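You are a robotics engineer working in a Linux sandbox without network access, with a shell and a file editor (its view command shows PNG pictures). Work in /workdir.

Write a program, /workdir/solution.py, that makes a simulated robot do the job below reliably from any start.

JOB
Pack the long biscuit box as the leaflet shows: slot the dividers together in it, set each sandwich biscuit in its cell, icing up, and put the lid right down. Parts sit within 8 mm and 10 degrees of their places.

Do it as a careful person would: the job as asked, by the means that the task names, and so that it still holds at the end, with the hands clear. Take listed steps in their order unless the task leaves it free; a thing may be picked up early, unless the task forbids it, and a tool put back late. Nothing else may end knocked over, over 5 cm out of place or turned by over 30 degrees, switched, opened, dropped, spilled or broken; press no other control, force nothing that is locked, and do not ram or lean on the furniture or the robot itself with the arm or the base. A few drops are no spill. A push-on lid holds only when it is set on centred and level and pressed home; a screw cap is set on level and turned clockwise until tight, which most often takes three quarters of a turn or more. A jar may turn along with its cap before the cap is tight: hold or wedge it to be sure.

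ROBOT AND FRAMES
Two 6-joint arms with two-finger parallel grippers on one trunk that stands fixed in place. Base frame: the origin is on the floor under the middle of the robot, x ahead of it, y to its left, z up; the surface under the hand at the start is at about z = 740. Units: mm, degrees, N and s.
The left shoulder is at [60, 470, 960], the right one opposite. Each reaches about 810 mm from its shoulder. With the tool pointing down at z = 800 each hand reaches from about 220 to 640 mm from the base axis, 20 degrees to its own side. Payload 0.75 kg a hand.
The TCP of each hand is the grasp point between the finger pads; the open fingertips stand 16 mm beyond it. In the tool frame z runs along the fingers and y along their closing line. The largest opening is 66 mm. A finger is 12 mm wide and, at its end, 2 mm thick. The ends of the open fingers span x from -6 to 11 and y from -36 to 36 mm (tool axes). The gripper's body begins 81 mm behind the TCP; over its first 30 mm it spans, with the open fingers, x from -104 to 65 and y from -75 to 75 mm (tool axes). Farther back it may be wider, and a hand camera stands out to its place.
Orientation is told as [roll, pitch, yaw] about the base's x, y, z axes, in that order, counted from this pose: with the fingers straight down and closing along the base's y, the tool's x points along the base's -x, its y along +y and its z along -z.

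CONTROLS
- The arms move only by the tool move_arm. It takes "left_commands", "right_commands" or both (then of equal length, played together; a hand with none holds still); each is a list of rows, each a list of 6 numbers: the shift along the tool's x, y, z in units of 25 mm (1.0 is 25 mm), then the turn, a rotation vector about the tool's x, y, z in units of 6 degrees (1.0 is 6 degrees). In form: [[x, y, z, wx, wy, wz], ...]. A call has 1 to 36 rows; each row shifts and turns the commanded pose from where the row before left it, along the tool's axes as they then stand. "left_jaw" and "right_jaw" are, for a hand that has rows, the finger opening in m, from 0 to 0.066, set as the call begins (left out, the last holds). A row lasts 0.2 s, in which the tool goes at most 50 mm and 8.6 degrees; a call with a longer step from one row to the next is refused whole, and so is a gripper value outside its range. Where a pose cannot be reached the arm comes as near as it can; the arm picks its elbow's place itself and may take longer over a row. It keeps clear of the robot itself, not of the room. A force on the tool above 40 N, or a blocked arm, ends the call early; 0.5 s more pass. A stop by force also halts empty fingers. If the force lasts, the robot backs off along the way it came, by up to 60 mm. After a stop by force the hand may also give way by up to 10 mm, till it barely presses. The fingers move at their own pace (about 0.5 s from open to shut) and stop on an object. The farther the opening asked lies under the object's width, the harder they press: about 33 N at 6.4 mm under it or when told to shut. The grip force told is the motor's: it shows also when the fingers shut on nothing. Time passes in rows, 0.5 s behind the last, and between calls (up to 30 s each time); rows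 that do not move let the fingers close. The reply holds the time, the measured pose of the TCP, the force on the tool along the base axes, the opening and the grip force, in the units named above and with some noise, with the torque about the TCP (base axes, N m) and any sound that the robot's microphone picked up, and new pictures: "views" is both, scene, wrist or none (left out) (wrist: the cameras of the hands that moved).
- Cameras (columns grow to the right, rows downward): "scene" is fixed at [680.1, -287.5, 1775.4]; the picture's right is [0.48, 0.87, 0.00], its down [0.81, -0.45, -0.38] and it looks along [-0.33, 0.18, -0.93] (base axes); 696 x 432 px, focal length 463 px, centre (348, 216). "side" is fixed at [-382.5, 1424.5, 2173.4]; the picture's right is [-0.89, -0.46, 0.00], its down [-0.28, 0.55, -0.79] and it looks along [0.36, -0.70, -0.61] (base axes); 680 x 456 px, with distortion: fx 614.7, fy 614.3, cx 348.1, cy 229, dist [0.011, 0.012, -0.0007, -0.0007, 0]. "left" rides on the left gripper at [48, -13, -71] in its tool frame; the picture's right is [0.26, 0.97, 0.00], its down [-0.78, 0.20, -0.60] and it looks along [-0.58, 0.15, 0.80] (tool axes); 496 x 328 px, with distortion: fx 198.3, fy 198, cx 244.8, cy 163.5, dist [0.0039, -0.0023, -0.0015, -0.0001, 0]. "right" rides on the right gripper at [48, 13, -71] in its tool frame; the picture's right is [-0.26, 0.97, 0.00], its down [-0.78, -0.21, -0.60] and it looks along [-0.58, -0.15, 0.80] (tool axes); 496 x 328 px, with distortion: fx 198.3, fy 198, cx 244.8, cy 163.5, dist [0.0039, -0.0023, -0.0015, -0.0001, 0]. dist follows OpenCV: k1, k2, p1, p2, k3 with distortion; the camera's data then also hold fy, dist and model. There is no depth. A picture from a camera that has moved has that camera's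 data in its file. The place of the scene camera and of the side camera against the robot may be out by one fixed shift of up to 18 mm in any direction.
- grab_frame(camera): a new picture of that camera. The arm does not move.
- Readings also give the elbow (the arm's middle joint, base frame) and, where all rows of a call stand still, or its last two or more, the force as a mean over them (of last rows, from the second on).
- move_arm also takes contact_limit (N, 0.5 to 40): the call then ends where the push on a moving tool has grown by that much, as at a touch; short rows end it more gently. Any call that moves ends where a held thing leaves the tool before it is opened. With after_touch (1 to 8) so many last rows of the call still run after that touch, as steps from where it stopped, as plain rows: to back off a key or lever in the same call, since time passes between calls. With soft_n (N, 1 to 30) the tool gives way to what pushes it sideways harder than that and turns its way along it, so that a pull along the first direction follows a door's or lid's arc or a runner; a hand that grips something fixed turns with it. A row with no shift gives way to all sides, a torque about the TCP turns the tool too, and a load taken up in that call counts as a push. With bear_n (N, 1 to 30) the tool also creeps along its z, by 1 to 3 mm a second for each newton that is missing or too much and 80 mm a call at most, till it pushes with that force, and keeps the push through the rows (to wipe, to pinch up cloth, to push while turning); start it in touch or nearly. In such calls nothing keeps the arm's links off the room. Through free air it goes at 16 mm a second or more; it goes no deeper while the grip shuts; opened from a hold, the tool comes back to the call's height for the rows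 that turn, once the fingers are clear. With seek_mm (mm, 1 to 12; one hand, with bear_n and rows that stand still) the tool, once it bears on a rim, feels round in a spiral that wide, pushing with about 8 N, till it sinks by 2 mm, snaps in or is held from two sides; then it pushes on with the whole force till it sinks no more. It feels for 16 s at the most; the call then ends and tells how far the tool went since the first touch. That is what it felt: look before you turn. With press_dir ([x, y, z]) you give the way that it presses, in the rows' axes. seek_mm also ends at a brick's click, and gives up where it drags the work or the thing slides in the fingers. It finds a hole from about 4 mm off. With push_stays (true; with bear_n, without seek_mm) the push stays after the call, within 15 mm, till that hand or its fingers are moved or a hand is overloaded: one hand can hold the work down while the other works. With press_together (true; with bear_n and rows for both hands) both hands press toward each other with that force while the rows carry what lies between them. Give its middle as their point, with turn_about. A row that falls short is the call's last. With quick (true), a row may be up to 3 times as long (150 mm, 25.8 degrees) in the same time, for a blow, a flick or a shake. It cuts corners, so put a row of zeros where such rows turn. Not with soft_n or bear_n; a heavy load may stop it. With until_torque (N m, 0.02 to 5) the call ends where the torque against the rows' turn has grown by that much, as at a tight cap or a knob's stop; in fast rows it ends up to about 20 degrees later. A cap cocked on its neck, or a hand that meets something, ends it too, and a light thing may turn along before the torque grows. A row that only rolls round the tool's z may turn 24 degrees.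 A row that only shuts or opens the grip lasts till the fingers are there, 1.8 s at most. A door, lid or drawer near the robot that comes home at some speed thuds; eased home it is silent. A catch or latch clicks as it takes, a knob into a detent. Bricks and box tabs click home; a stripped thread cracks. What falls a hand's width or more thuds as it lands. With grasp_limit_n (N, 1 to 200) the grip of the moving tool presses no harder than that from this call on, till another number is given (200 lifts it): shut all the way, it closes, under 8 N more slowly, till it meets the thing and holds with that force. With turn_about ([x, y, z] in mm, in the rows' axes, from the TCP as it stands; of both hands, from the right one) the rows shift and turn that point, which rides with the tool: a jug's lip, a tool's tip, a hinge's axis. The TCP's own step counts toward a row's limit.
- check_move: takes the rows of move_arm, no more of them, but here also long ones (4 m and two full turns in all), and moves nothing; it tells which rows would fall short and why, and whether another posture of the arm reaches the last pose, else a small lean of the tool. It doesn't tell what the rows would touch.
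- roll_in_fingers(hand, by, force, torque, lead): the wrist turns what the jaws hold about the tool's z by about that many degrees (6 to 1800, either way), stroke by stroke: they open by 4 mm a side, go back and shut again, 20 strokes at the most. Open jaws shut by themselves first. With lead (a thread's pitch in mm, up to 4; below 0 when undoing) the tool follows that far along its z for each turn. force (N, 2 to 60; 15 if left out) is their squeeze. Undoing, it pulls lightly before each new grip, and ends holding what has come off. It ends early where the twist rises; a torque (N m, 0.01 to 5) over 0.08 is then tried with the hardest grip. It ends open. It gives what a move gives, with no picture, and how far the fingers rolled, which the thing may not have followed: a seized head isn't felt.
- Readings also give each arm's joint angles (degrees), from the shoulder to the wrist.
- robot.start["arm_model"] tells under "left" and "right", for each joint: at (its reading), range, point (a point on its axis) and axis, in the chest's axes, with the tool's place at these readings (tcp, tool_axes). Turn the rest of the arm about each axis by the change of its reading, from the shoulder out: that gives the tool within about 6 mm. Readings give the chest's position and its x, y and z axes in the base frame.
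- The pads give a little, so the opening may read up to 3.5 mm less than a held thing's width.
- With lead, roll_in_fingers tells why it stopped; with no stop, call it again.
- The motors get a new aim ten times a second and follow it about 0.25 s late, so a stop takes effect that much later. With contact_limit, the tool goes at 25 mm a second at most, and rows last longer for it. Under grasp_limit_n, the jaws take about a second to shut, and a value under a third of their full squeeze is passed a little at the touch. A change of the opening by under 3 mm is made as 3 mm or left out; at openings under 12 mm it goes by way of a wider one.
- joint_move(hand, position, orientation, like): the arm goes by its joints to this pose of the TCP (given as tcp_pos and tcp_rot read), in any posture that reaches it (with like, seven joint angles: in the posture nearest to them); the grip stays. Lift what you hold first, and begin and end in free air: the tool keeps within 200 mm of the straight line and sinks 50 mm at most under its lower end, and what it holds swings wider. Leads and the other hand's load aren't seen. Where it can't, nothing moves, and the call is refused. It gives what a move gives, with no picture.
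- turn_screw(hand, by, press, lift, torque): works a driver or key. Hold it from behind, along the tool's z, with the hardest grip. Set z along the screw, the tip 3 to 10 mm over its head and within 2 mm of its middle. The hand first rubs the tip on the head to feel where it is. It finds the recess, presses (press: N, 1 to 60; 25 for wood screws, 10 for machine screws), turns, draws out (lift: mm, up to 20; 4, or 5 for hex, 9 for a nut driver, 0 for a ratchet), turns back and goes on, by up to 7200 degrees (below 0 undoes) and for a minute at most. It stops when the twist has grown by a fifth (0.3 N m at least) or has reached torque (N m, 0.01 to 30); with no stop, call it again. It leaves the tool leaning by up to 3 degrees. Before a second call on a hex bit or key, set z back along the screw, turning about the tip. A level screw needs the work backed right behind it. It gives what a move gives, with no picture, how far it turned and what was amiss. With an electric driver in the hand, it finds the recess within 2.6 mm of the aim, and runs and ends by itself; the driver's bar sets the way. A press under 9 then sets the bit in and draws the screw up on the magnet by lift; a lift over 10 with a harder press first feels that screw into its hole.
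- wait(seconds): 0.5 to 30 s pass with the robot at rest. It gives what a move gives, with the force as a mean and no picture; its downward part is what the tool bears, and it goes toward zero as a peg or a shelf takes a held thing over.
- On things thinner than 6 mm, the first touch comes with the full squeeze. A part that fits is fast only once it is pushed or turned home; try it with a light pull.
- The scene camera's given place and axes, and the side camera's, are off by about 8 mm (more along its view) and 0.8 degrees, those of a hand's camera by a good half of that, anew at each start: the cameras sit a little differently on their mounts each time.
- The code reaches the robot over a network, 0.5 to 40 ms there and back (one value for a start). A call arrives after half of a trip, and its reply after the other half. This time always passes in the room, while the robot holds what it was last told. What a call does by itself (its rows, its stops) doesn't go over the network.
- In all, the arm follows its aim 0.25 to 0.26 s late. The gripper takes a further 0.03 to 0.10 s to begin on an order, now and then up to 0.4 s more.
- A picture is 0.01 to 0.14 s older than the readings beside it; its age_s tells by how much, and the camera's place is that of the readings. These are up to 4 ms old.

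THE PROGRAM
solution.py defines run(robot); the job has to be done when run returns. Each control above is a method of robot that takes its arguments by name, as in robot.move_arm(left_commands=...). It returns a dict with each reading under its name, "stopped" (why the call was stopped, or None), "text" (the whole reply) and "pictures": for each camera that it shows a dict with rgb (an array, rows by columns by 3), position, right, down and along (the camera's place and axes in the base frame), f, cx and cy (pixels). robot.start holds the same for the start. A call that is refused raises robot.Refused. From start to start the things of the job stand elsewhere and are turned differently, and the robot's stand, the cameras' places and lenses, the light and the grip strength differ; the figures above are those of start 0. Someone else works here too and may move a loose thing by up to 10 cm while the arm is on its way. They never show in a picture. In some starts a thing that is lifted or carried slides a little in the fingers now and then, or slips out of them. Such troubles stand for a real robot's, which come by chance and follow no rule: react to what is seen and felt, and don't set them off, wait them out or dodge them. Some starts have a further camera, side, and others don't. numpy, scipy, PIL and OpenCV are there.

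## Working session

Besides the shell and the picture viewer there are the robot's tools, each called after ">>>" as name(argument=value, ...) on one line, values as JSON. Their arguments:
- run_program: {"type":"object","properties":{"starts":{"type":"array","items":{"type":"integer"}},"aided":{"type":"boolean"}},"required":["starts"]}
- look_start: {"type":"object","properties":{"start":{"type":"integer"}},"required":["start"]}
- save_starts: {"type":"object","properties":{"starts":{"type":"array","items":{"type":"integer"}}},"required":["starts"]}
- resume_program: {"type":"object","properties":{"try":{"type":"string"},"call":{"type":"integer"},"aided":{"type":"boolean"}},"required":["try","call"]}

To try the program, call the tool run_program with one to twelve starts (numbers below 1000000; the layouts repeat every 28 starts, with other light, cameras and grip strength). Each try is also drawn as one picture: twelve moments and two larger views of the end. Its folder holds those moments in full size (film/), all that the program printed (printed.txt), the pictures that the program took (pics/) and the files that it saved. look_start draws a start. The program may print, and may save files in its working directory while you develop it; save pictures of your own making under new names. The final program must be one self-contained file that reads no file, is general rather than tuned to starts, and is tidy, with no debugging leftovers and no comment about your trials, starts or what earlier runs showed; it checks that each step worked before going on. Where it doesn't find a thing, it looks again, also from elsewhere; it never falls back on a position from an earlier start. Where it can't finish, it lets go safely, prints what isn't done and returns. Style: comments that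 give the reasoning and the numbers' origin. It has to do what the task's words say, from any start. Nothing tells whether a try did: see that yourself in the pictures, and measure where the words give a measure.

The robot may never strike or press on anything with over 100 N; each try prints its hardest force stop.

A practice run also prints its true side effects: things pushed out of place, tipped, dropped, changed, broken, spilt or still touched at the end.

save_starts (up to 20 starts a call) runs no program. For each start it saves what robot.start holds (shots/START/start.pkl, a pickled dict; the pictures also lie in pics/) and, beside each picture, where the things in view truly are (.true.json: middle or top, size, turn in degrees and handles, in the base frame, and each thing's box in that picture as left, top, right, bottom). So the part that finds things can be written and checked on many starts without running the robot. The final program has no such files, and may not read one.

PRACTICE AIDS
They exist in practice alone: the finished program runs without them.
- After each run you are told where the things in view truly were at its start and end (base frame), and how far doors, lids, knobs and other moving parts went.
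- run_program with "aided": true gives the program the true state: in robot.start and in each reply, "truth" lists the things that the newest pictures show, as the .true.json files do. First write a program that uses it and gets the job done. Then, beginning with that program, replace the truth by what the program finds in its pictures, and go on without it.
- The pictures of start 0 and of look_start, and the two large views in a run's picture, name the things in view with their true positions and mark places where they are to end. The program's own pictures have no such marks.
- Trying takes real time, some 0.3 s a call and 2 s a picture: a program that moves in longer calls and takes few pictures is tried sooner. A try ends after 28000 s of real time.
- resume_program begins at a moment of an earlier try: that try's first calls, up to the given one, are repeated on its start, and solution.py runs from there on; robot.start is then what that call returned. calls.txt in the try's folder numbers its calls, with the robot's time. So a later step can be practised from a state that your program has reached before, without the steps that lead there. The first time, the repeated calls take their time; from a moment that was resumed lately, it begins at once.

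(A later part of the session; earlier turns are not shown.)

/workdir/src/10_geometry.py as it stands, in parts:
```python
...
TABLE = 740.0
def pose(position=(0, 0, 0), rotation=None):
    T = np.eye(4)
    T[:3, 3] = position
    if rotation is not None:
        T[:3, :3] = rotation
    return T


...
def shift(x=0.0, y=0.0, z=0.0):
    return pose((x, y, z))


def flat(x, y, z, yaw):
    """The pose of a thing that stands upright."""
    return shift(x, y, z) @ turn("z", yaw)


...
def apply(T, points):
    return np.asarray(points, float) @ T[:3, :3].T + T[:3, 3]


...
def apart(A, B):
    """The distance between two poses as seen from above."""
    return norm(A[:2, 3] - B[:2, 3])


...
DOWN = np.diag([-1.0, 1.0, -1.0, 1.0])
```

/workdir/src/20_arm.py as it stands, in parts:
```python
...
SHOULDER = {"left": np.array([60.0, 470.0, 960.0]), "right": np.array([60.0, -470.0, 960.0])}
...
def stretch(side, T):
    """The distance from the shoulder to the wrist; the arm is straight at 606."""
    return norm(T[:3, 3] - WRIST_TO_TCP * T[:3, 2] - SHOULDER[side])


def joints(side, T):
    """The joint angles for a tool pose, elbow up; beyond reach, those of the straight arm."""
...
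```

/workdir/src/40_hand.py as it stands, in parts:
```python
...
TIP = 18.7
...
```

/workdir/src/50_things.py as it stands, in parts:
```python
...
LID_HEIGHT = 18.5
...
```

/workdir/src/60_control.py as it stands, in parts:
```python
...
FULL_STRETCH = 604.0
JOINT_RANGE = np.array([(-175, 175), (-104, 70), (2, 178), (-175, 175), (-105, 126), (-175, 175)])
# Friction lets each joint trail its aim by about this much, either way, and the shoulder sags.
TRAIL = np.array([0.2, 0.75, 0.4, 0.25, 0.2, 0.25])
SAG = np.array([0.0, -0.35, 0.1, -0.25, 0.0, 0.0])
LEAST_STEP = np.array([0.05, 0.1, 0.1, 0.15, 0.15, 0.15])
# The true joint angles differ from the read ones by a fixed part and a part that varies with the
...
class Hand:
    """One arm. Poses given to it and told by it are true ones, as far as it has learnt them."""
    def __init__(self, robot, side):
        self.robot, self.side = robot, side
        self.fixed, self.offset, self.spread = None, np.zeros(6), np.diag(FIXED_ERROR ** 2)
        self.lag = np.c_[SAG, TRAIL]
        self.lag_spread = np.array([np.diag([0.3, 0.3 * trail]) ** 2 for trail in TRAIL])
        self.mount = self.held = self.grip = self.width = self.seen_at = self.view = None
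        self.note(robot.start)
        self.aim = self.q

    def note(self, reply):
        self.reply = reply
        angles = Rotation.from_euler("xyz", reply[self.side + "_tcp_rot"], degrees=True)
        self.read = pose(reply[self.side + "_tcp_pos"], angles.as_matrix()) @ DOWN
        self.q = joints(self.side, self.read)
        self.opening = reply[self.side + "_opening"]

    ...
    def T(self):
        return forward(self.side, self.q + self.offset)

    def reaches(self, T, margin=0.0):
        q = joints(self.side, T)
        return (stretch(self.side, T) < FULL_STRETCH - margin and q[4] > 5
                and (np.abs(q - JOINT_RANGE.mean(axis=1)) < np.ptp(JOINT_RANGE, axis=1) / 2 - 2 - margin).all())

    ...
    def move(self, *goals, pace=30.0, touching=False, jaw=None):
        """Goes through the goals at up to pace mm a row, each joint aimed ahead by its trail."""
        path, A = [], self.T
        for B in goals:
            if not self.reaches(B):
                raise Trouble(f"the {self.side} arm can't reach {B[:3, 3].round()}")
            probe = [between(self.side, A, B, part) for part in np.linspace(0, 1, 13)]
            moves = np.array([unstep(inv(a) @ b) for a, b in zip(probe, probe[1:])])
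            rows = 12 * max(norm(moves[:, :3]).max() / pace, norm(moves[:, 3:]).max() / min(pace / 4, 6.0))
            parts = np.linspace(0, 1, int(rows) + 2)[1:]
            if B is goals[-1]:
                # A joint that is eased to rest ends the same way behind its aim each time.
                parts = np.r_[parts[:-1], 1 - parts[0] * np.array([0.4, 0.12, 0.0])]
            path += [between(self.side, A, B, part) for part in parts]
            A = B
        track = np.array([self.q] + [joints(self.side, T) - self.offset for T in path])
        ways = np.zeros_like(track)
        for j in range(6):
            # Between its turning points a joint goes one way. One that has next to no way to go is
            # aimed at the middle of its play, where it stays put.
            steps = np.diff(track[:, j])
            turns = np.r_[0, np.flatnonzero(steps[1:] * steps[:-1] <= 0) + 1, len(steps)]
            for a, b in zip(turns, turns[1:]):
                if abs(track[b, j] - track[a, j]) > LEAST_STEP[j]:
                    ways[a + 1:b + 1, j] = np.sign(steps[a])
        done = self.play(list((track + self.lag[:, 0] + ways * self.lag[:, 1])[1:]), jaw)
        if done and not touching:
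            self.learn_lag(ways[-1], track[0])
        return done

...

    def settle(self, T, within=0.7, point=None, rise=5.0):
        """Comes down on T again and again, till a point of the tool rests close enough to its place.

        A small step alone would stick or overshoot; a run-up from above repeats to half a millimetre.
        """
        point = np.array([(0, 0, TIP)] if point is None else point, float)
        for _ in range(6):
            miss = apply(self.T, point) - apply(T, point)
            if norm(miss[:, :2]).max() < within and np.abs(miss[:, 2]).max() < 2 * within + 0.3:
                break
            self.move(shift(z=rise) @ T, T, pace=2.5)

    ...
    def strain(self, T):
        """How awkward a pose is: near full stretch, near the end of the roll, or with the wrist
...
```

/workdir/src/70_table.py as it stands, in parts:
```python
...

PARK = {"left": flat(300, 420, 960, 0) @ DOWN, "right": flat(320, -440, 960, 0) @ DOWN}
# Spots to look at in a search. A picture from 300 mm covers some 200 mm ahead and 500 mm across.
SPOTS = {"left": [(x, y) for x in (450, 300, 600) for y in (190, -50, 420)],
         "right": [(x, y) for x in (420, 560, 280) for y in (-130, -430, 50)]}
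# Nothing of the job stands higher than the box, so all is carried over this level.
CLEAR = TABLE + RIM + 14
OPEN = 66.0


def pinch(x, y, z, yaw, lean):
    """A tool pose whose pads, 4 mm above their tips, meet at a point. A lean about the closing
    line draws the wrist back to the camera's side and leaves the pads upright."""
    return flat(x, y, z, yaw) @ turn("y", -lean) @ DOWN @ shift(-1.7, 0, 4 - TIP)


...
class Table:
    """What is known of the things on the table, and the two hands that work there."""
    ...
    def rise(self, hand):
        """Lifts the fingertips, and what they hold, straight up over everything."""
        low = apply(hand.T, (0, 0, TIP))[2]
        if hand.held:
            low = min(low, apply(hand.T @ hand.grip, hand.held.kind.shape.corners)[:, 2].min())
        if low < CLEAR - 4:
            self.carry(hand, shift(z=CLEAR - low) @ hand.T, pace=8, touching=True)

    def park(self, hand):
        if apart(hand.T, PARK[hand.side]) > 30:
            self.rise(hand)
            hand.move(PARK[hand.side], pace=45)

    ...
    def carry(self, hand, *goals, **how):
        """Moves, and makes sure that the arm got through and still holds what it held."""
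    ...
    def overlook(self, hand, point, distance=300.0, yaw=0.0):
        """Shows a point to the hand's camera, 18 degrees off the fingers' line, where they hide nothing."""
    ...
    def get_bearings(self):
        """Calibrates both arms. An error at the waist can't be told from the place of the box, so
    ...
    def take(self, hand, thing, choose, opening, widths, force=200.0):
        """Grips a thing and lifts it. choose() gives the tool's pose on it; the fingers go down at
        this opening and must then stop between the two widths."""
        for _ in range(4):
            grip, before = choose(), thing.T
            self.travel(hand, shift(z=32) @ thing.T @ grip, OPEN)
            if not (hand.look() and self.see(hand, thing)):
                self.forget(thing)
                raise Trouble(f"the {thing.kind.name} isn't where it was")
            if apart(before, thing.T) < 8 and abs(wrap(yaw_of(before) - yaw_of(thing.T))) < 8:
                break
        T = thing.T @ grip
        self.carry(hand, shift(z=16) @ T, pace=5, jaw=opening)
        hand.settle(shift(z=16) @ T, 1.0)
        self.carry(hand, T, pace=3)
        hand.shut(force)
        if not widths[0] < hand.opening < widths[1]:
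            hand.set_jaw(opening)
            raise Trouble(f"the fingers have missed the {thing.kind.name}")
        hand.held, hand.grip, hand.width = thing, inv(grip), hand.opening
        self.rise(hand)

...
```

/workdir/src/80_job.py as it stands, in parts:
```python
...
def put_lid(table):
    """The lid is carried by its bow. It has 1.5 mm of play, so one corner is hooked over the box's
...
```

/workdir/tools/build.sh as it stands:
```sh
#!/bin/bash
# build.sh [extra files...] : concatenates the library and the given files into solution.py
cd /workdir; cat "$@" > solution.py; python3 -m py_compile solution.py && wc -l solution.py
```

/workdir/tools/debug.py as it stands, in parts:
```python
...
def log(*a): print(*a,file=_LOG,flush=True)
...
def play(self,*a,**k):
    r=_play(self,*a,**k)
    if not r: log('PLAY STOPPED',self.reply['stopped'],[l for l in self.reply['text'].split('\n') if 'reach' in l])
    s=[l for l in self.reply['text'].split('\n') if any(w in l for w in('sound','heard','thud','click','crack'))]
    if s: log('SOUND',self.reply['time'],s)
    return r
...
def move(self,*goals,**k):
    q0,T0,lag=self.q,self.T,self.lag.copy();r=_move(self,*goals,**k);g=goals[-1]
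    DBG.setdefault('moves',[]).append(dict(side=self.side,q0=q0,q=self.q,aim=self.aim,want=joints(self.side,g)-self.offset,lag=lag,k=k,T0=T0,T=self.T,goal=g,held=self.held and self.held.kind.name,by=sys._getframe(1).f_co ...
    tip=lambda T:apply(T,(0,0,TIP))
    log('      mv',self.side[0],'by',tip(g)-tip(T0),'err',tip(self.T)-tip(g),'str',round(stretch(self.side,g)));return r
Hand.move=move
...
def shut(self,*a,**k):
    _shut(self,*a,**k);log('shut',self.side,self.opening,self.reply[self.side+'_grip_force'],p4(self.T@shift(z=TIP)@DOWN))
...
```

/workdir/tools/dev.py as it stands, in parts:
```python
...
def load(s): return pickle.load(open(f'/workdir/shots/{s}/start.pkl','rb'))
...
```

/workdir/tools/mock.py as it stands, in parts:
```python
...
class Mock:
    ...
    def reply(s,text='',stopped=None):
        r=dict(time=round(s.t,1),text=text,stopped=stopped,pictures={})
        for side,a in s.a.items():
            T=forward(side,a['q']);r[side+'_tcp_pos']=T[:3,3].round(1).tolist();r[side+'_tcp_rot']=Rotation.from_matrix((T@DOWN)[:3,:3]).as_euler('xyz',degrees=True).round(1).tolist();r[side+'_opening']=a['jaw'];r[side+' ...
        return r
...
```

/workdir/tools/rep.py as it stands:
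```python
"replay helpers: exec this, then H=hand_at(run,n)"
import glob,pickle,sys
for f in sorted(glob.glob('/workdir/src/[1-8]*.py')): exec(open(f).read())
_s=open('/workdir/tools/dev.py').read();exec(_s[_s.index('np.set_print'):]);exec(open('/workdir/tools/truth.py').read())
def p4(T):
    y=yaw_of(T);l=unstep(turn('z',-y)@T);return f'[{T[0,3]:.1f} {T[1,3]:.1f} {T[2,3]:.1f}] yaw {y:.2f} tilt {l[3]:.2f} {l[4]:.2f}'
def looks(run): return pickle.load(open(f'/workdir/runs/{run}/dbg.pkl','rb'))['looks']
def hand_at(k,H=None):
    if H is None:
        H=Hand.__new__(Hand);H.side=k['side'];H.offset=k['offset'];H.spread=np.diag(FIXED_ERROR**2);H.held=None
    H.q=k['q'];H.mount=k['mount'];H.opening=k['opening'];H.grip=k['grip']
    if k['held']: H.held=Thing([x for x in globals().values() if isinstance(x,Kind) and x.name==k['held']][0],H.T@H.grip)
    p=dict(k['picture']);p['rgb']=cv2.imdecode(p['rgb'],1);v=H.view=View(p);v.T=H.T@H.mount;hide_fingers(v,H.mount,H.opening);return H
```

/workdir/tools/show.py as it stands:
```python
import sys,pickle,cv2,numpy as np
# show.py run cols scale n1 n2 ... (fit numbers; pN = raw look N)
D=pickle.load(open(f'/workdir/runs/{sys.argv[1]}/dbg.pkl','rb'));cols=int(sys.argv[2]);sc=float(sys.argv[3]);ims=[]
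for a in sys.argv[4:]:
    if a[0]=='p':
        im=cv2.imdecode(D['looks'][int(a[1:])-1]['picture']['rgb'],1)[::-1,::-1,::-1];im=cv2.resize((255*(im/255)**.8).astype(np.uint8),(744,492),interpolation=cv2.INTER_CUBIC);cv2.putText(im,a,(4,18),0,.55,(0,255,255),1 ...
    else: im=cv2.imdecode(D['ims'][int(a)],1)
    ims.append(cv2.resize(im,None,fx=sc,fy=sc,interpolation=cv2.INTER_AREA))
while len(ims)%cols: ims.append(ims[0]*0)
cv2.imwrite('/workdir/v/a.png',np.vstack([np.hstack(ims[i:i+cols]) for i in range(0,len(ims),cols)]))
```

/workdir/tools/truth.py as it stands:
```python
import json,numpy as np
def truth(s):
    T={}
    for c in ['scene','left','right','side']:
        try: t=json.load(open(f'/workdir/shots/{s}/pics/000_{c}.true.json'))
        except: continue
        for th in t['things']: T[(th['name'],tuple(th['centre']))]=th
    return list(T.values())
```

```bash
cd /workdir && cat > tools/t20.py <<'EOF'
exec(open('/workdir/tools/rep.py').read())
import json
lids=json.load(open('/workdir/tools/lids.json'))
H={}
for side in SHOULDER:
    h=H[side]=Hand.__new__(Hand);h.side=side
for s in range(28):
    b=[t for t in truth(s) if 'box' in t['name']][0];B=flat(*b['centre'][:2],TABLE+17,b['yaw']+90);x,y,a=lids[str(s)];L=flat(x,y,TABLE,0)
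    line=f'{s} box {b["centre"][:2]} {b["yaw"]+90} lid {x:.0f},{y:.0f}: '
    for yaws in((0,),(33,-33),(42,-42)):
        best=[]
        for side,h in H.items():
            for yaw in yaws:
                for lean in range(0,51,3):
                    G=pinch(0,0,LID_HEIGHT+7+lean/15,yaw,lean)
                    best.append((round(max(h.strain(L@G),h.strain(B@G))+(lean/25)**2,1),side[0],yaw,lean,int(stretch(side,L@G)),int(joints(side,B@G)[4])))
        m=min(best);line+=f'{float(m[0]),*m[1:]} ' if np.isfinite(m[0]) else '-- '
    print(line)
EOF
python3 tools/t20.py
```

```text
0 box [369.0, -132.0] -8.0 lid 563,-124: (0.9, 'r', 0, 18, 558, 42) (0.6, 'r', 33, 15, 556, 33) (0.6, 'r', 42, 15, 557, 31) 
1 box [410.0, -16.0] 19.0 lid 596,2: -- (6.0, 'l', -33, 48, 557, 38) (6.6, 'l', -42, 48, 555, 30) 
2 box [365.0, -78.0] -16.0 lid 557,-54: (2.6, 'r', 0, 33, 564, 53) (1.5, 'r', 33, 24, 563, 32) (1.4, 'r', 42, 24, 562, 28) 
3 box [392.0, -104.0] 1.0 lid 546,-104: (0.9, 'r', 0, 18, 558, 42) (0.5, 'r', 33, 15, 554, 36) (0.5, 'r', 42, 15, 554, 35) 
4 box [445.0, -66.0] -6.0 lid 585,-54: (4.5, 'r', 0, 45, 561, 47) (2.1, 'r', 33, 30, 564, 25) (2.3, 'r', 42, 30, 564, 21) 
5 box [469.0, -163.0] -2.0 lid 637,-153: (2.4, 'r', 0, 30, 567, 32) (2.2, 'r', 33, 24, 572, 23) (2.4, 'r', 42, 24, 575, 23) 
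6 box [365.0, -124.0] -11.0 lid 537,-136: (0.4, 'r', 0, 9, 556, 48) (0.2, 'r', 33, 9, 550, 42) (0.2, 'r', 42, 9, 550, 41) 
7 box [379.0, -155.0] 8.0 lid 547,-163: (0.2, 'r', 0, 9, 549, 42) (0.1, 'r', 33, 9, 544, 38) (0.1, 'r', 42, 9, 544, 38) 
8 box [372.0, -60.0] 5.0 lid 518,-50: (1.5, 'r', 0, 24, 561, 41) (0.7, 'r', 33, 21, 547, 30) (0.7, 'r', 42, 18, 556, 33) 
9 box [473.0, -119.0] -9.0 lid 645,-109: -- (3.5, 'r', 33, 33, 572, 18) (6.7, 'r', 42, 36, 565, 9) 
10 box [375.0, -110.0] -15.0 lid 561,-116: (1.0, 'r', 0, 18, 561, 48) (0.6, 'r', 33, 18, 548, 34) (0.6, 'r', 42, 18, 549, 31) 
11 box [492.0, -148.0] 3.0 lid 636,-158: (2.2, 'r', 0, 30, 564, 31) (1.9, 'r', 33, 24, 569, 26) (1.7, 'r', 42, 27, 562, 22) 
12 box [381.0, -140.0] 5.0 lid 571,-144: (0.7, 'r', 0, 18, 552, 36) (0.4, 'r', 33, 15, 552, 31) (0.5, 'r', 42, 15, 553, 31) 
13 box [371.0, -177.0] 10.0 lid 477,-157: (0.0, 'r', 0, 0, 523, 49) (0.0, 'r', 33, 0, 523, 49) (0.0, 'r', 42, 0, 523, 49) 
14 box [374.0, 8.0] 6.0 lid 526,-10: (4.0, 'r', 0, 42, 563, 46) (1.6, 'r', 33, 27, 561, 30) (1.5, 'r', 42, 27, 559, 27) 
15 box [359.0, -172.0] 7.0 lid 521,-160: (0.0, 'r', 0, 3, 548, 45) (0.0, 'r', 33, 3, 546, 44) (0.0, 'r', 42, 3, 546, 44) 
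16 box [429.0, -136.0] -4.0 lid 597,-154: (1.1, 'r', 0, 21, 559, 40) (0.8, 'r', 33, 18, 558, 32) (0.9, 'r', 42, 18, 559, 31) 
17 box [430.0, 6.0] -3.0 lid 614,2: -- -- -- 
18 box [438.0, -24.0] -1.0 lid 572,-22: -- (2.5, 'r', 33, 33, 566, 23) (2.9, 'r', 42, 33, 565, 19) 
19 box [332.0, -125.0] 0.0 lid 482,-119: (0.0, 'r', 0, 3, 541, 48) (0.0, 'r', 33, 3, 539, 47) (0.0, 'r', 42, 3, 539, 46) 
20 box [391.0, -104.0] 8.0 lid 537,-106: (0.6, 'r', 0, 18, 550, 39) (0.4, 'r', 33, 15, 546, 35) (0.4, 'r', 42, 15, 546, 35) 
21 box [440.0, -85.0] 1.0 lid 612,-71: -- (4.2, 'r', 33, 33, 565, 15) (5.0, 'r', 42, 33, 566, 11) 
22 box [360.0, -50.0] -2.0 lid 510,-62: (1.0, 'r', 0, 18, 561, 49) (0.5, 'r', 33, 15, 554, 40) (0.5, 'r', 42, 15, 553, 39) 
23 box [426.0, -170.0] -10.0 lid 596,-178: (0.7, 'r', 0, 18, 554, 41) (0.5, 'r', 33, 18, 546, 29) (0.6, 'r', 42, 15, 558, 32) 
24 box [428.0, -60.0] 11.0 lid 602,-44: -- (6.7, 'r', 33, 36, 565, 8) (6.6, 'r', 42, 36, 565, 9) 
25 box [357.0, -115.0] -4.0 lid 545,-129: (0.5, 'r', 0, 12, 558, 45) (0.3, 'r', 33, 12, 550, 37) (0.3, 'r', 42, 12, 550, 36) 
26 box [411.0, -118.0] -19.0 lid 591,-106: (2.1, 'r', 0, 27, 567, 49) (1.2, 'r', 33, 24, 558, 30) (1.2, 'r', 42, 24, 558, 26) 
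27 box [361.0, -107.0] -3.0 lid 515,-113: (0.3, 'r', 0, 9, 553, 48) (0.1, 'r', 33, 9, 546, 42) (0.1, 'r', 42, 9, 546, 42) 
```

```bash
cd /workdir && python3 - <<'EOF'
import pickle,numpy as np
for s in range(0,28,3):
    st=pickle.load(open(f'shots/{s}/start.pkl','rb'))
    if s==0: print(list(st.keys()))
    print(s,st['left_tcp_pos'],st['left_tcp_rot'],st['right_tcp_pos'],st['right_tcp_rot'],st.get('left_joint angles'))
EOF
python3 - <<'EOF'
import re
p='/workdir/src/60_control.py';s=open(p).read()
s=s.replace('''# Friction lets each joint trail its aim by about this much, either way, and the shoulder sags.
TRAIL = np.array([0.2, 0.75, 0.4, 0.25, 0.2, 0.25])
SAG = np.array([0.0, -0.35, 0.1, -0.25, 0.0, 0.0])
''','''PARK = {"left": flat(300, 420, 960, 0) @ DOWN, "right": flat(320, -440, 960, 0) @ DOWN}
# The robot keeps knuckles and camera off its own bench, which check_move puts at x = 171.
BENCH_EDGE, BENCH_TOP = 176.0, 865.0
HAND_CORNERS = [(x, y, -30) for x in (-25, 25) for y in (-59, 59)] + [(65, -20, -81), (65, 20, -81)]
# Friction lets each joint trail its aim by about this much, either way, and the arm sags. At the
# shoulder both grow with the reach; these are the values at 480 mm.
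TRAIL = np.array([0.2, 0.72, 0.4, 0.12, 0.12, 0.28])
SAG = np.array([0.0, -1.0, -0.4, 0.0, -0.1, 0.0])
''')
s=s.replace('''        self.lag = np.c_[SAG, TRAIL]
        self.lag_spread = np.array([np.diag([0.3, 0.3 * trail]) ** 2 for trail in TRAIL])
        self.mount = self.held = self.grip = self.width = self.seen_at = self.view = None
        self.note(robot.start)
        self.aim = self.q
''','''        self.sag = SAG
        self.mount = self.held = self.grip = self.width = self.seen_at = self.view = None
        # Rows count from the commanded pose, which no reading tells; this move makes it known.
        self.note(robot.joint_move(hand=side, position=PARK[side][:3, 3].tolist(), orientation=[0, 0, 0],
                                   like=robot.start[side + "_joint angles"]))
        self.aim = joints(side, PARK[side])
''')
s=s.replace('''        q = joints(self.side, T)
        return (stretch(self.side, T) < FULL_STRETCH - margin and q[4] > 5
''','''        q, corners = joints(self.side, T), apply(T, HAND_CORNERS)
        return (stretch(self.side, T) < FULL_STRETCH - margin and q[4] > 5
                and ((corners[:, 0] > BENCH_EDGE + margin) | (corners[:, 2] > BENCH_TOP + margin)).all()
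''')
a=s.index("        done = self.play(list((track");b=s.index("    def settle")
s=s[:a]+'''        load = np.ones_like(track)
        load[1:, 1] = [apart(T, pose(SHOULDER[self.side])) / 480 for T in path]
        done = self.play(list((track + load * (self.sag + ways * TRAIL))[1:]), jaw)
        if done and not touching:
            self.sag = self.sag + 0.6 * np.clip(track[-1] - self.q, -1, 1)
        return done

'''+s[b:]
open(p,'w').write(s)
p='/workdir/src/70_table.py';s=open(p).read()
s=s.replace('''PARK = {"left": flat(300, 420, 960, 0) @ DOWN, "right": flat(320, -440, 960, 0) @ DOWN}
''','')
s=s.replace('''        low = apply(hand.T, (0, 0, TIP))[2]
        if hand.held:
            low = min(low, apply(hand.T @ hand.grip, hand.held.kind.shape.corners)[:, 2].min())
        if low < CLEAR - 4:
            self.carry(hand, shift(z=CLEAR - low) @ hand.T, pace=8, touching=True)
''','''        for extra in (0, 4, 10):
            low = apply(hand.T, (0, 0, TIP))[2]
            if hand.held:
                low = min(low, apply(hand.T @ hand.grip, hand.held.kind.shape.corners)[:, 2].min())
            if low < CLEAR - 5:
                self.carry(hand, shift(z=CLEAR + extra - low) @ hand.T, pace=8, touching=True)
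''')
s=s.replace('''        self.carry(hand, T, pace=3)
        hand.shut(force)''','''        self.carry(hand, T, pace=3)
        hand.settle(T, 1.5)
        hand.shut(force)''')
open(p,'w').write(s)
p='/workdir/tools/debug.py';s=open(p).read()
s=s.replace("self.lag.copy()","np.c_[self.sag,TRAIL]").replace("'str',round(stretch(self.side,g)))","'str',round(stretch(self.side,g)),'sag',self.sag)")
open(p,'w').write(s)
EOF
cat > tools/e14.py <<'EOF'
def run(robot):
    W=Table(robot);L,R=W.left,W.right
    log(L.reply['text']);log(L.aim-L.q,R.aim-R.q)
    W.get_bearings()
    put_lid(W)
    for H in (L,R):
        for yaw in(0,60):
            W.overlook(H,W.box.T[:3,3]+(0,0,20),200,yaw)
    W.park(R);W.park(L)
EOF
tools/build.sh src/[1-8]*.py tools/e14.py tools/debug.py
```

```text
['stopped', 'text', 'time', 'left_tcp_pos', 'left_tcp_rot', 'left_contact_force', 'left_moment', 'left_opening', 'left_grip_force', 'left_joint angles', 'left_elbow', 'right_tcp_pos', 'right_tcp_rot', 'right_contact_force', 'right_moment', 'right_opening', 'right_grip_force', 'right_joint angles', 'right_elbow', 'chest position', 'chest axes', 'pictures', 'arm_model']
0 [335.5, 109.9, 990.5] [1.0, 0.8, -0.2] [268.0, -107.8, 1075.3] [-1.1, 0.6, 0.3] [52.6, 20.2, 0.0, 75.6, 0.0, 85.5, 52.3]
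3 [365.3, 202.9, 1009.9] [0.8, 0.8, -0.3] [325.6, -136.0, 990.0] [-1.0, 0.7, 0.3] [41.2, 10.2, 0.0, 86.5, 0.0, 84.5, 40.9]
6 [364.9, 203.4, 1009.3] [0.8, 0.9, -0.1] [332.5, -117.4, 1016.0] [-1.0, 0.8, 0.3] [41.2, 10.2, 0.0, 86.7, 0.0, 84.4, 41.0]
9 [274.2, 91.8, 1062.1] [1.1, 0.7, -0.2] [373.1, -186.0, 999.0] [-0.8, 1.0, 0.2] [60.4, 16.2, 0.0, 68.1, 0.1, 97.1, 60.2]
12 [272.4, 101.0, 1059.4] [1.0, 0.6, -0.1] [317.1, -156.1, 1056.4] [-1.0, 0.7, 0.3] [60.1, 14.1, 0.0, 71.6, 0.0, 95.5, 60.0]
15 [343.3, 82.3, 976.5] [1.1, 0.9, -0.1] [373.2, -186.2, 1011.8] [-0.8, 0.9, 0.2] [53.8, 26.3, 0.0, 68.8, 0.1, 86.4, 53.6]
18 [341.4, 241.3, 1008.9] [0.7, 0.9, -0.1] [339.2, -97.6, 1007.2] [-1.0, 0.7, 0.3] [39.1, 2.2, 0.0, 97.2, 0.0, 81.8, 38.9]
21 [344.2, 238.5, 1043.0] [0.8, 0.8, -0.2] [330.7, -121.3, 999.8] [-0.9, 0.8, 0.3] [39.2, 2.2, 0.0, 90.6, -0.1, 88.4, 38.9]
24 [388.3, 243.6, 995.8] [0.7, 1.0, -0.1] [342.3, -79.9, 1005.8] [-1.0, 0.7, 0.4] [34.6, 9.4, 0.0, 90.4, 0.0, 81.5, 34.4]
27 [327.8, 132.9, 1026.2] [0.9, 0.7, -0.2] [392.4, -137.9, 950.2] [-0.9, 1.0, 0.2] [51.5, 14.9, 0.0, 76.7, 0.0, 89.5, 51.3]
1317 solution.py
```

>>> run_program(starts=[7,20,16])

```text
start 7: the program ran to its end; ended at 96 s after 54 calls; force stops 0; side effects: none; picture: runs/022_start7/film.png
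truly, at the start (base frame, mm): long biscuit box middle [379.0, -155.0, 757.0], turned -82.0 degrees; long divider middle [379.0, -524.0, 759.0], turned -65.0 degrees; short divider middle [466.0, -401.0, 759.0], turned 25.0 degrees; short divider middle [487.0, -447.0, 759.0], turned 25.0 degrees; short divider middle [507.0, -492.0, 759.0], turned 25.0 degrees; short divider middle [528.0, -538.0, 759.0], turned 25.0 degrees; heart sandwich biscuit middle [393.0, 67.0, 754.0], turned -96.0 degrees; flower sandwich biscuit middle [342.0, 206.0, 754.0], turned -96.0 degrees; round sandwich biscuit middle [532.0, 119.0, 754.0], turned -96.0 degrees; heart sandwich biscuit middle [408.0, 199.0, 754.0], turned -96.0 degrees; flower sandwich biscuit middle [459.0, 60.0, 754.0], turned -96.0 degrees; flower sandwich biscuit middle [335.0, 140.0, 754.0], turned -96.0 degrees; heart sandwich biscuit middle [473.0, 192.0, 754.0], turned -96.0 degrees; round sandwich biscuit middle [525.0, 53.0, 754.0], turned -96.0 degrees; flower sandwich biscuit middle [401.0, 133.0, 754.0], turned -96.0 degrees; heart sandwich biscuit middle [328.0, 75.0, 754.0], turned -96.0 degrees
truly, at the end (base frame, mm): long biscuit box middle [378.0, -152.0, 757.0], turned -82.0 degrees; long divider middle [379.0, -524.0, 759.0], turned -65.0 degrees; short divider middle [466.0, -401.0, 759.0], turned 25.0 degrees; short divider middle [487.0, -447.0, 759.0], turned 25.0 degrees; short divider middle [507.0, -492.0, 759.0], turned 25.0 degrees; short divider middle [528.0, -538.0, 759.0], turned 25.0 degrees; heart sandwich biscuit middle [393.0, 67.0, 754.0], turned -96.0 degrees; flower sandwich biscuit middle [342.0, 206.0, 754.0], turned -96.0 degrees; round sandwich biscuit middle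 [532.0, 119.0, 754.0], turned -96.0 degrees; heart sandwich biscuit middle [408.0, 199.0, 754.0], turned -96.0 degrees; flower sandwich biscuit middle [459.0, 60.0, 754.0], turned -96.0 degrees; flower sandwich biscuit middle [335.0, 140.0, 754.0], turned -96.0 degrees; heart sandwich biscuit middle [473.0, 192.0, 754.0], turned -96.0 degrees; round sandwich biscuit middle [525.0, 53.0, 754.0], turned -96.0 degrees; flower sandwich biscuit middle [401.0, 133.0, 754.0], turned -96.0 degrees; heart sandwich biscuit middle [328.0, 75.0, 754.0], turned -96.0 degrees

start 20: the program ran to its end; ended at 57 s after 32 calls; force stops 0; side effects: gb lid is still touched; picture: runs/022_start20/film.png
truly, at the start (base frame, mm): long biscuit box middle [391.0, -104.0, 757.0], turned -82.0 degrees; long divider middle [357.0, -459.0, 759.0], turned -70.0 degrees; short divider middle [454.0, -344.0, 759.0], turned 20.0 degrees; short divider middle [471.0, -391.0, 759.0], turned 20.0 degrees; short divider middle [488.0, -438.0, 759.0], turned 20.0 degrees; short divider middle [505.0, -485.0, 759.0], turned 20.0 degrees; heart sandwich biscuit middle [388.0, 106.0, 754.0], turned -93.0 degrees; flower sandwich biscuit middle [329.0, 241.0, 754.0], turned -93.0 degrees; round sandwich biscuit middle [523.0, 166.0, 754.0], turned -93.0 degrees; heart sandwich biscuit middle [395.0, 238.0, 754.0], turned -93.0 degrees; flower sandwich biscuit middle [454.0, 103.0, 754.0], turned -93.0 degrees; flower sandwich biscuit middle [325.0, 175.0, 754.0], turned -93.0 degrees; heart sandwich biscuit middle [460.0, 235.0, 754.0], turned -93.0 degrees; round sandwich biscuit middle [520.0, 100.0, 754.0], turned -93.0 degrees; flower sandwich biscuit middle [391.0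, 172.0, 754.0], turned -93.0 degrees; heart sandwich biscuit middle [322.0, 109.0, 754.0], turned -93.0 degrees
truly, at the end (base frame, mm): long biscuit box middle [391.0, -104.0, 757.0], turned -82.0 degrees; long divider middle [357.0, -459.0, 759.0], turned -70.0 degrees; short divider middle [454.0, -344.0, 759.0], turned 20.0 degrees; short divider middle [471.0, -391.0, 759.0], turned 20.0 degrees; short divider middle [488.0, -438.0, 759.0], turned 20.0 degrees; short divider middle [505.0, -485.0, 759.0], turned 20.0 degrees; heart sandwich biscuit middle [388.0, 106.0, 754.0], turned -93.0 degrees; flower sandwich biscuit middle [329.0, 241.0, 754.0], turned -93.0 degrees; round sandwich biscuit middle [523.0, 166.0, 754.0], turned -93.0 degrees; heart sandwich biscuit middle [395.0, 238.0, 754.0], turned -93.0 degrees; flower sandwich biscuit middle [454.0, 103.0, 754.0], turned -93.0 degrees; flower sandwich biscuit middle [325.0, 175.0, 754.0], turned -93.0 degrees; heart sandwich biscuit middle [460.0, 235.0, 754.0], turned -93.0 degrees; round sandwich biscuit middle [520.0, 100.0, 754.0], turned -93.0 degrees; flower sandwich biscuit middle [391.0, 172.0, 754.0], turned -93.0 degrees; heart sandwich biscuit middle [322.0, 109.0, 754.0], turned -93.0 degrees

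    ~~~~~~~^^^
  File "solution.py", line 1215, in put_lid
    table.offer(hand, hooked(5, RIM + 12, 0), LID_PLAY)
    ~~~~~~~~~~~^^^^^^^^^^^^^^^^^^^^^^^^^^^^^^^^^^^^^^^^
  File "solution.py", line 983, in offer
    if norm(unstep(inv(place) @ self.inspect(hand, doubt))) < 7:
                                ~~~~~~~~~~~~^^^^^^^^^^^^^
  File "solution.py", line 1295, in inspect
    r=_insp(self,hand,*a,**k);log('   IN BOX',hand.held.kind.name,p4(r));return r
  File "solution.py", line 975, in inspect
    raise Trouble("the box isn't where it was")
<run_path>.Trouble: the box isn't where it was

start 16: the program ran to its end; ended at 103 s after 58 calls; force stops 0; side effects: none; picture: runs/022_start16/film.png
truly, at the start (base frame, mm): long biscuit box middle [429.0, -136.0, 757.0], turned -94.0 degrees; long divider middle [416.0, -474.0, 759.0], turned -83.0 degrees; short divider middle [535.0, -383.0, 759.0], turned 7.0 degrees; short divider middle [542.0, -433.0, 759.0], turned 7.0 degrees; short divider middle [548.0, -482.0, 759.0], turned 7.0 degrees; short divider middle [555.0, -532.0, 759.0], turned 7.0 degrees; heart sandwich biscuit middle [472.0, 80.0, 754.0], turned -79.0 degrees; flower sandwich biscuit middle [383.0, 197.0, 754.0], turned -79.0 degrees; round sandwich biscuit middle [589.0, 169.0, 754.0], turned -79.0 degrees; heart sandwich biscuit middle [447.0, 209.0, 754.0], turned -79.0 degrees; flower sandwich biscuit middle [537.0, 92.0, 754.0], turned -79.0 degrees; flower sandwich biscuit middle [395.0, 132.0, 754.0], turned -79.0 degrees; heart sandwich biscuit middle [512.0, 222.0, 754.0], turned -79.0 degrees; round sandwich biscuit middle [602.0, 104.0, 754.0], turned -79.0 degrees; flower sandwich biscuit middle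 [460.0, 145.0, 754.0], turned -79.0 degrees; heart sandwich biscuit middle [407.0, 68.0, 754.0], turned -79.0 degrees
truly, at the end (base frame, mm): long biscuit box middle [431.0, -128.0, 757.0], turned -95.0 degrees; long divider middle [416.0, -474.0, 759.0], turned -83.0 degrees; short divider middle [535.0, -383.0, 759.0], turned 7.0 degrees; short divider middle [542.0, -433.0, 759.0], turned 7.0 degrees; short divider middle [548.0, -482.0, 759.0], turned 7.0 degrees; short divider middle [555.0, -532.0, 759.0], turned 7.0 degrees; heart sandwich biscuit middle [472.0, 80.0, 754.0], turned -79.0 degrees; flower sandwich biscuit middle [383.0, 197.0, 754.0], turned -79.0 degrees; round sandwich biscuit middle [589.0, 169.0, 754.0], turned -79.0 degrees; heart sandwich biscuit middle [447.0, 209.0, 754.0], turned -79.0 degrees; flower sandwich biscuit middle [537.0, 92.0, 754.0], turned -79.0 degrees; flower sandwich biscuit middle [395.0, 132.0, 754.0], turned -79.0 degrees; heart sandwich biscuit middle [512.0, 222.0, 754.0], turned -79.0 degrees; round sandwich biscuit middle [602.0, 104.0, 754.0], turned -79.0 degrees; flower sandwich biscuit middle [460.0, 145.0, 754.0], turned -79.0 degrees; heart sandwich biscuit middle [407.0, 68.0, 754.0], turned -79.0 degrees
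```

```bash
cd /workdir && for s in 7 16; do sed -n '/^shut/,$p' runs/022_start$s/log.txt | cut -c1-150 | grep -v '^look'; done; grep -n 'fit\|TROUBLE' runs/022_start20/log.txt | tail -6; head -24 runs/022_start7/log.txt | cut -c1-170
```

```text
shut right 45.0 22.2 [550.5 -166.1 763.1] yaw -2.75 tilt 0.07 -10.27
      mv r by [ 0.   0.  48.3] err [-0.22 -0.69 -0.28] str 549 sag [-0.11 -1.22 -0.52 -0.09 -0.19  0.01]
      mv r by [-169.96    5.23   -2.18] err [2.29 0.38 0.8 ] str 420 sag [-0.03 -1.22 -0.45  0.01 -0.02 -0.19]
   fit 11 locate_held lid m196 s0.86 pic 11 [ 0.41  0.41  0.54  0.14  0.43 -0.22]
   fit 12 locate box m143 s0.69 pic 11 
      -> box [382.5 -156.2 740.0] yaw 6.18 tilt 0.00 0.00 off [-0.95 -0.61  0.1   2.    0.59 -0.95]
   IN BOX lid [-3.9 -3.7 47.5] yaw 0.69 tilt 0.27 0.16
      mv r by [-2.72 -2.41 -3.05] err [ 1.61 -1.95 -0.24] str 401 sag [ 0.21 -1.2  -0.5  -0.13  0.05 -0.07]
   fit 13 locate_held lid m194 s0.86 pic 12 [ 0.01 -0.52 -0.03 -0.15 -0.01  0.05]
   fit 14 locate box m128 s0.63 pic 12 
      -> box [382.4 -155.1 739.9] yaw 5.73 tilt 0.00 0.00 off [-0.95 -0.62  0.11  2.36  0.6  -0.82]
   IN BOX lid [-4.5 -8.2 44.0] yaw -0.35 tilt 2.23 -3.75
      mv r by [-1.1   3.16 -7.62] err [ 0.01 -1.86 -0.39] str 402 sag [ 0.21 -1.2  -0.5  -0.13  0.05 -0.07]
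      mv r by [ 6.7  10.08  0.39] err [-1.66 -0.86 -0.51] str 412 sag [ 0.21 -1.2  -0.5  -0.13  0.05 -0.07]
   fit 15 locate_held lid m145 s0.83 pic 13 [-0.02  0.32  0.11  0.06 -0.03 -0.06]
   IN BOX lid [1.0 1.7 35.7] yaw -0.04 tilt 1.30 -3.84
      mv r by [ 2.01  0.51 -9.45] err [-2.82  0.66 -0.73] str 427 sag [ 0.21 -1.2  -0.5  -0.13  0.05 -0.07]
   fit 16 locate_held lid m147 s0.91 pic 14 [0.   0.36 0.01 0.11 0.14 0.04]
   IN BOX lid [-0.7 2.5 25.7] yaw 0.50 tilt -0.15 0.01
      mv r by [  0.92  -2.49 -12.3 ] err [-1.42  2.95  4.54] str 423 sag [ 0.21 -1.2  -0.5  -0.13  0.05 -0.07]
   fit 17 locate_held lid m148 s0.91 pic 15 [ 0.05  0.17 -0.09  0.15  0.38 -0.01]
   IN BOX lid [-1.2 3.2 18.0] yaw 0.63 tilt -0.05 0.24
      mv r by [0.   0.   7.13] err [-0.37 -0.19  0.35] str 424 sag [ 0.21 -1.2  -0.5  -0.13  0.05 -0.07]
   fit 18 measure lid m187 s0.94 pic 16 [-1.25  2.29  1.03  0.13  0.16  0.69]
   fit 19 measure lid m184 s0.92 pic 16 [-0.05 -0.62  0.39  0.1  -0.09  0.03]
   MEASURED lid [-1.2 2.3 18.4] yaw 0.69 tilt 0.13 0.16
      mv r by [ -63.16 -287.92  152.26] err [-1.64  1.08 -0.58] str 329 sag [ 0.09 -1.07 -0.7  -0.19  0.09 -0.01]
      mv l by [  35.85 -530.3  -103.11] err [-1.1   3.95 -3.12] str 547 sag [-0.05 -0.88 -0.89  0.07 -0.1   0.09]
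      mv l by [-14.62 -13.34  -2.61] err [ 0.78 -0.4  -2.  ] str 553 sag [-0.12 -1.08 -0.7   0.21 -0.08 -0.21]
      mv l by [-23.52 541.18 108.95] err [ 0.74 -0.17  1.74] str 316 sag [-0.04 -0.92 -0.63  0.11 -0.08 -0.09]
      mv r by [ 50.26 283.87 -80.29] err [ 0.18 -1.55  0.23] str 457 sag [ 0.13 -1.12 -0.59 -0.07 -0.21  0.08]
      mv r by [ 5.6  -9.97  0.01] err [-0.44  2.17  1.18] str 453 sag [-0.01 -0.98 -0.67 -0.07  0.04 -0.07]
      mv r by [ -55.59 -274.67   79.84] err [-0.69 -0.34  0.72] str 329 sag [ 0.06 -0.81 -0.73 -0.11  0.01  0.06]
shut right 45.1 22.2 [601.7 -162.9 761.0] yaw -3.53 tilt -0.09 -19.87
      mv r by [ 0.    0.   51.37] err [-0.02  0.62 -0.06] str 565 sag [-0.02 -1.24 -0.54 -0.12 -0.08  0.03]
      mv r by [-172.73   16.42   -2.3 ] err [ 1.66 -0.6   0.57] str 446 sag [ 0.1  -1.14 -0.69 -0.02  0.26  0.04]
   fit 11 locate_held lid m141 s0.72 pic 13 [-1.21  0.05 -2.45 -0.1   0.16  0.07]
   fit 12 locate box m150 s0.63 pic 13 
      -> box [431.1 -139.2 740.0] yaw -6.85 tilt 0.00 0.00 off [-1.14 -0.34  0.1   1.6   1.52 -3.57]
   IN BOX lid [-5.1 -6.8 49.2] yaw 1.32 tilt 0.73 0.59
      mv r by [-1.57  1.4  -4.64] err [0.76 0.24 0.58] str 434 sag [ 0.18 -1.21 -0.4  -0.38 -0.02  0.42]
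   fit 13 locate_held lid m144 s0.79 pic 14 [-0.07 -0.35  0.09 -0.11 -0.09 -0.15]
   fit 14 locate box m137 s0.59 pic 14 
      -> box [431.6 -136.8 740.0] yaw -7.47 tilt 0.00 0.00 off [-1.14 -0.36  0.08  1.88  1.27 -3.4 ]
   IN BOX lid [-5.0 -6.5 44.7] yaw 0.35 tilt 1.98 -3.68
      mv r by [-0.03  1.38 -8.36] err [ 0.63 -0.78  0.18] str 437 sag [ 0.18 -1.21 -0.4  -0.38 -0.02  0.42]
      mv r by [ 7.78  7.24 -0.18] err [-1.11  0.86 -0.46] str 447 sag [ 0.18 -1.21 -0.4  -0.38 -0.02  0.42]
   fit 15 locate_held lid m121 s0.75 pic 15 [-0.02  0.26  0.07  0.07 -0.09  0.02]
   IN BOX lid [1.6 2.9 36.0] yaw 0.04 tilt 1.33 -4.02
      mv r by [ 1.23 -1.11 -9.72] err [-0.79  0.72 -0.14] str 459 sag [ 0.18 -1.21 -0.4  -0.38 -0.02  0.42]
   fit 16 locate_held lid m105 s0.88 pic 16 [-0.01  0.31  0.31  0.17 -0.07 -0.02]
   IN BOX lid [1.5 1.9 26.1] yaw 0.31 tilt -0.41 -0.61
      mv r by [ -1.58  -1.92 -12.76] err [0.89 1.95 4.96] str 456 sag [ 0.18 -1.21 -0.4  -0.38 -0.02  0.42]
   fit 17 locate_held lid m121 s0.89 pic 17 [ 0.07  0.13 -0.15 -0.13  0.59  0.09]
   IN BOX lid [0.5 2.3 18.5] yaw -0.48 tilt 0.36 0.29
      mv r by [0.   0.   9.07] err [ 1.32 -0.07  1.3 ] str 457 sag [ 0.18 -1.21 -0.4  -0.38 -0.02  0.42]
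   fit 18 measure lid m138 s0.91 pic 18 [ 1.74  8.19  1.66  0.73  0.3  -0.21]
   fit 19 measure lid m140 s0.92 pic 18 [1.14 6.34 0.58 0.3  0.03 0.27]
   MEASURED lid [1.7 8.6 19.1] yaw -0.20 tilt 0.67 0.32
      mv r by [-117.87 -304.05  151.37] err [0.97 0.77 0.65] str 329 sag [-0.02 -1.25 -0.28 -0.24 -0.02  0.09]
      mv l by [  86.79 -512.56 -102.51] err [ 0.25  1.64 -3.2 ] str 551 sag [-0.07 -1.05 -0.75  0.21 -0.14  0.02]
      mv l by [-15.66 -10.66  -2.02] err [ 1.68 -0.57  0.07] str 551 sag [-0.1  -1.27 -0.33  0.16 -0.39 -0.08]
      mv l by [-73.41 523.01 106.73] err [ 0.59 -0.64 -0.1 ] str 316 sag [ 0.02 -1.25 -0.36  0.09 -0.23 -0.05]
      mv r by [ 96.78 302.42 -81.46] err [ 0.45 -3.01 -1.2 ] str 503 sag [ 0.15 -1.21 -0.51 -0.22  0.02  0.3 ]
      mv r by [ 5.67 -7.44  1.19] err [-0.34  1.57  0.01] str 500 sag [ 0.01 -1.37 -0.23 -0.11 -0.2   0.1 ]
      mv r by [-104.46 -292.38   80.8 ] err [0.77 0.09 0.4 ] str 329 sag [-0.08 -1.41 -0.14 -0.   -0.21  0.07]
52:   fit 8 locate box m235 s0.78 pic 8 
57:   fit 9 locate lid m555 s0.84 pic 9 
61:   fit 10 locate lid m300 s0.85 pic 10 
70:   fit 11 locate_held lid m173 s0.80 pic 11 [-0.39 -0.37 -1.1  -0.23  0.24 -0.11]
71:   fit 12 locate box m117 s0.54 pic 11 
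72:TROUBLE the box isn't where it was
time: 1.9
left_tcp_pos: [299.4, 418.9, 956.8]
left_tcp_rot: [0.0, 0.8, -0.3]
left_contact_force: [4.3, -0.9, 0.6]
left_moment: [0.05, 0.06, 0.04]
left_opening: 66.0
left_grip_force: 0.0
left_joint angles: [12.0, -17.3, 0.0, 128.4, 0.2, 69.8, 11.6]
left_elbow: [28.9, 476.9, 1263.9]
right_tcp_pos: [423.2, -256.3, 1018.0]
right_tcp_rot: [-0.8, 1.0, 0.3]
right_contact_force: [1.0, -0.5, 1.0]
right_moment: [-0.02, 0.06, 0.0]
right_opening: 66.0
right_grip_force: 0.0
right_joint angles: [30.5, 13.2, 0.0, 80.8, -0.1, 87.3, 30.2]
right_elbow: [168.9, -406.0, 1238.0]
chest position: [-0.0, 0.0, 960.1]
chest axes: [[1.0, 0.0001, 0.0], [-0.0001, 1.0, 0.0], [0.0, 0.0, 1.0]]
[ 0.15 -0.71 -0.04  0.17 -0.04 -0.21] [-0.43 -0.99  0.13  0.08 -0.15 -0.46]
      mv r by [ 55.72 308.37  -1.79] err [ 0.11 -4.1  -3.72] str 503 sag [ 0.22 -0.94 -0.93 -0.01  0.12  0.1 ]
look 1 right t=6.7 open 66.0 [375.6 -133.9 932.0] yaw -0.20 tilt -0.30 0.30
   fit 1 locate box m414 s0.99 pic 1 
      -> box [377.7 -153.8 740.0] yaw 6.98 tilt 0.00 0.00 off [-0.04 -0.3  -0.18  1.35  0.63 -0.19]
```

```bash
cd /workdir && python3 tools/show.py 022_start20 2 0.9 11 12 && cp v/a.png v/b.png && python3 tools/show.py 022_start16 2 0.9 14 17 p19 p21 && python3 -c "
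import cv2,numpy as np
cv2.imwrite('/workdir/v/a.png',np.vstack([cv2.imread('/workdir/v/b.png'),cv2.imread('/workdir/v/a.png')]))"
```

```text
(no output)
```

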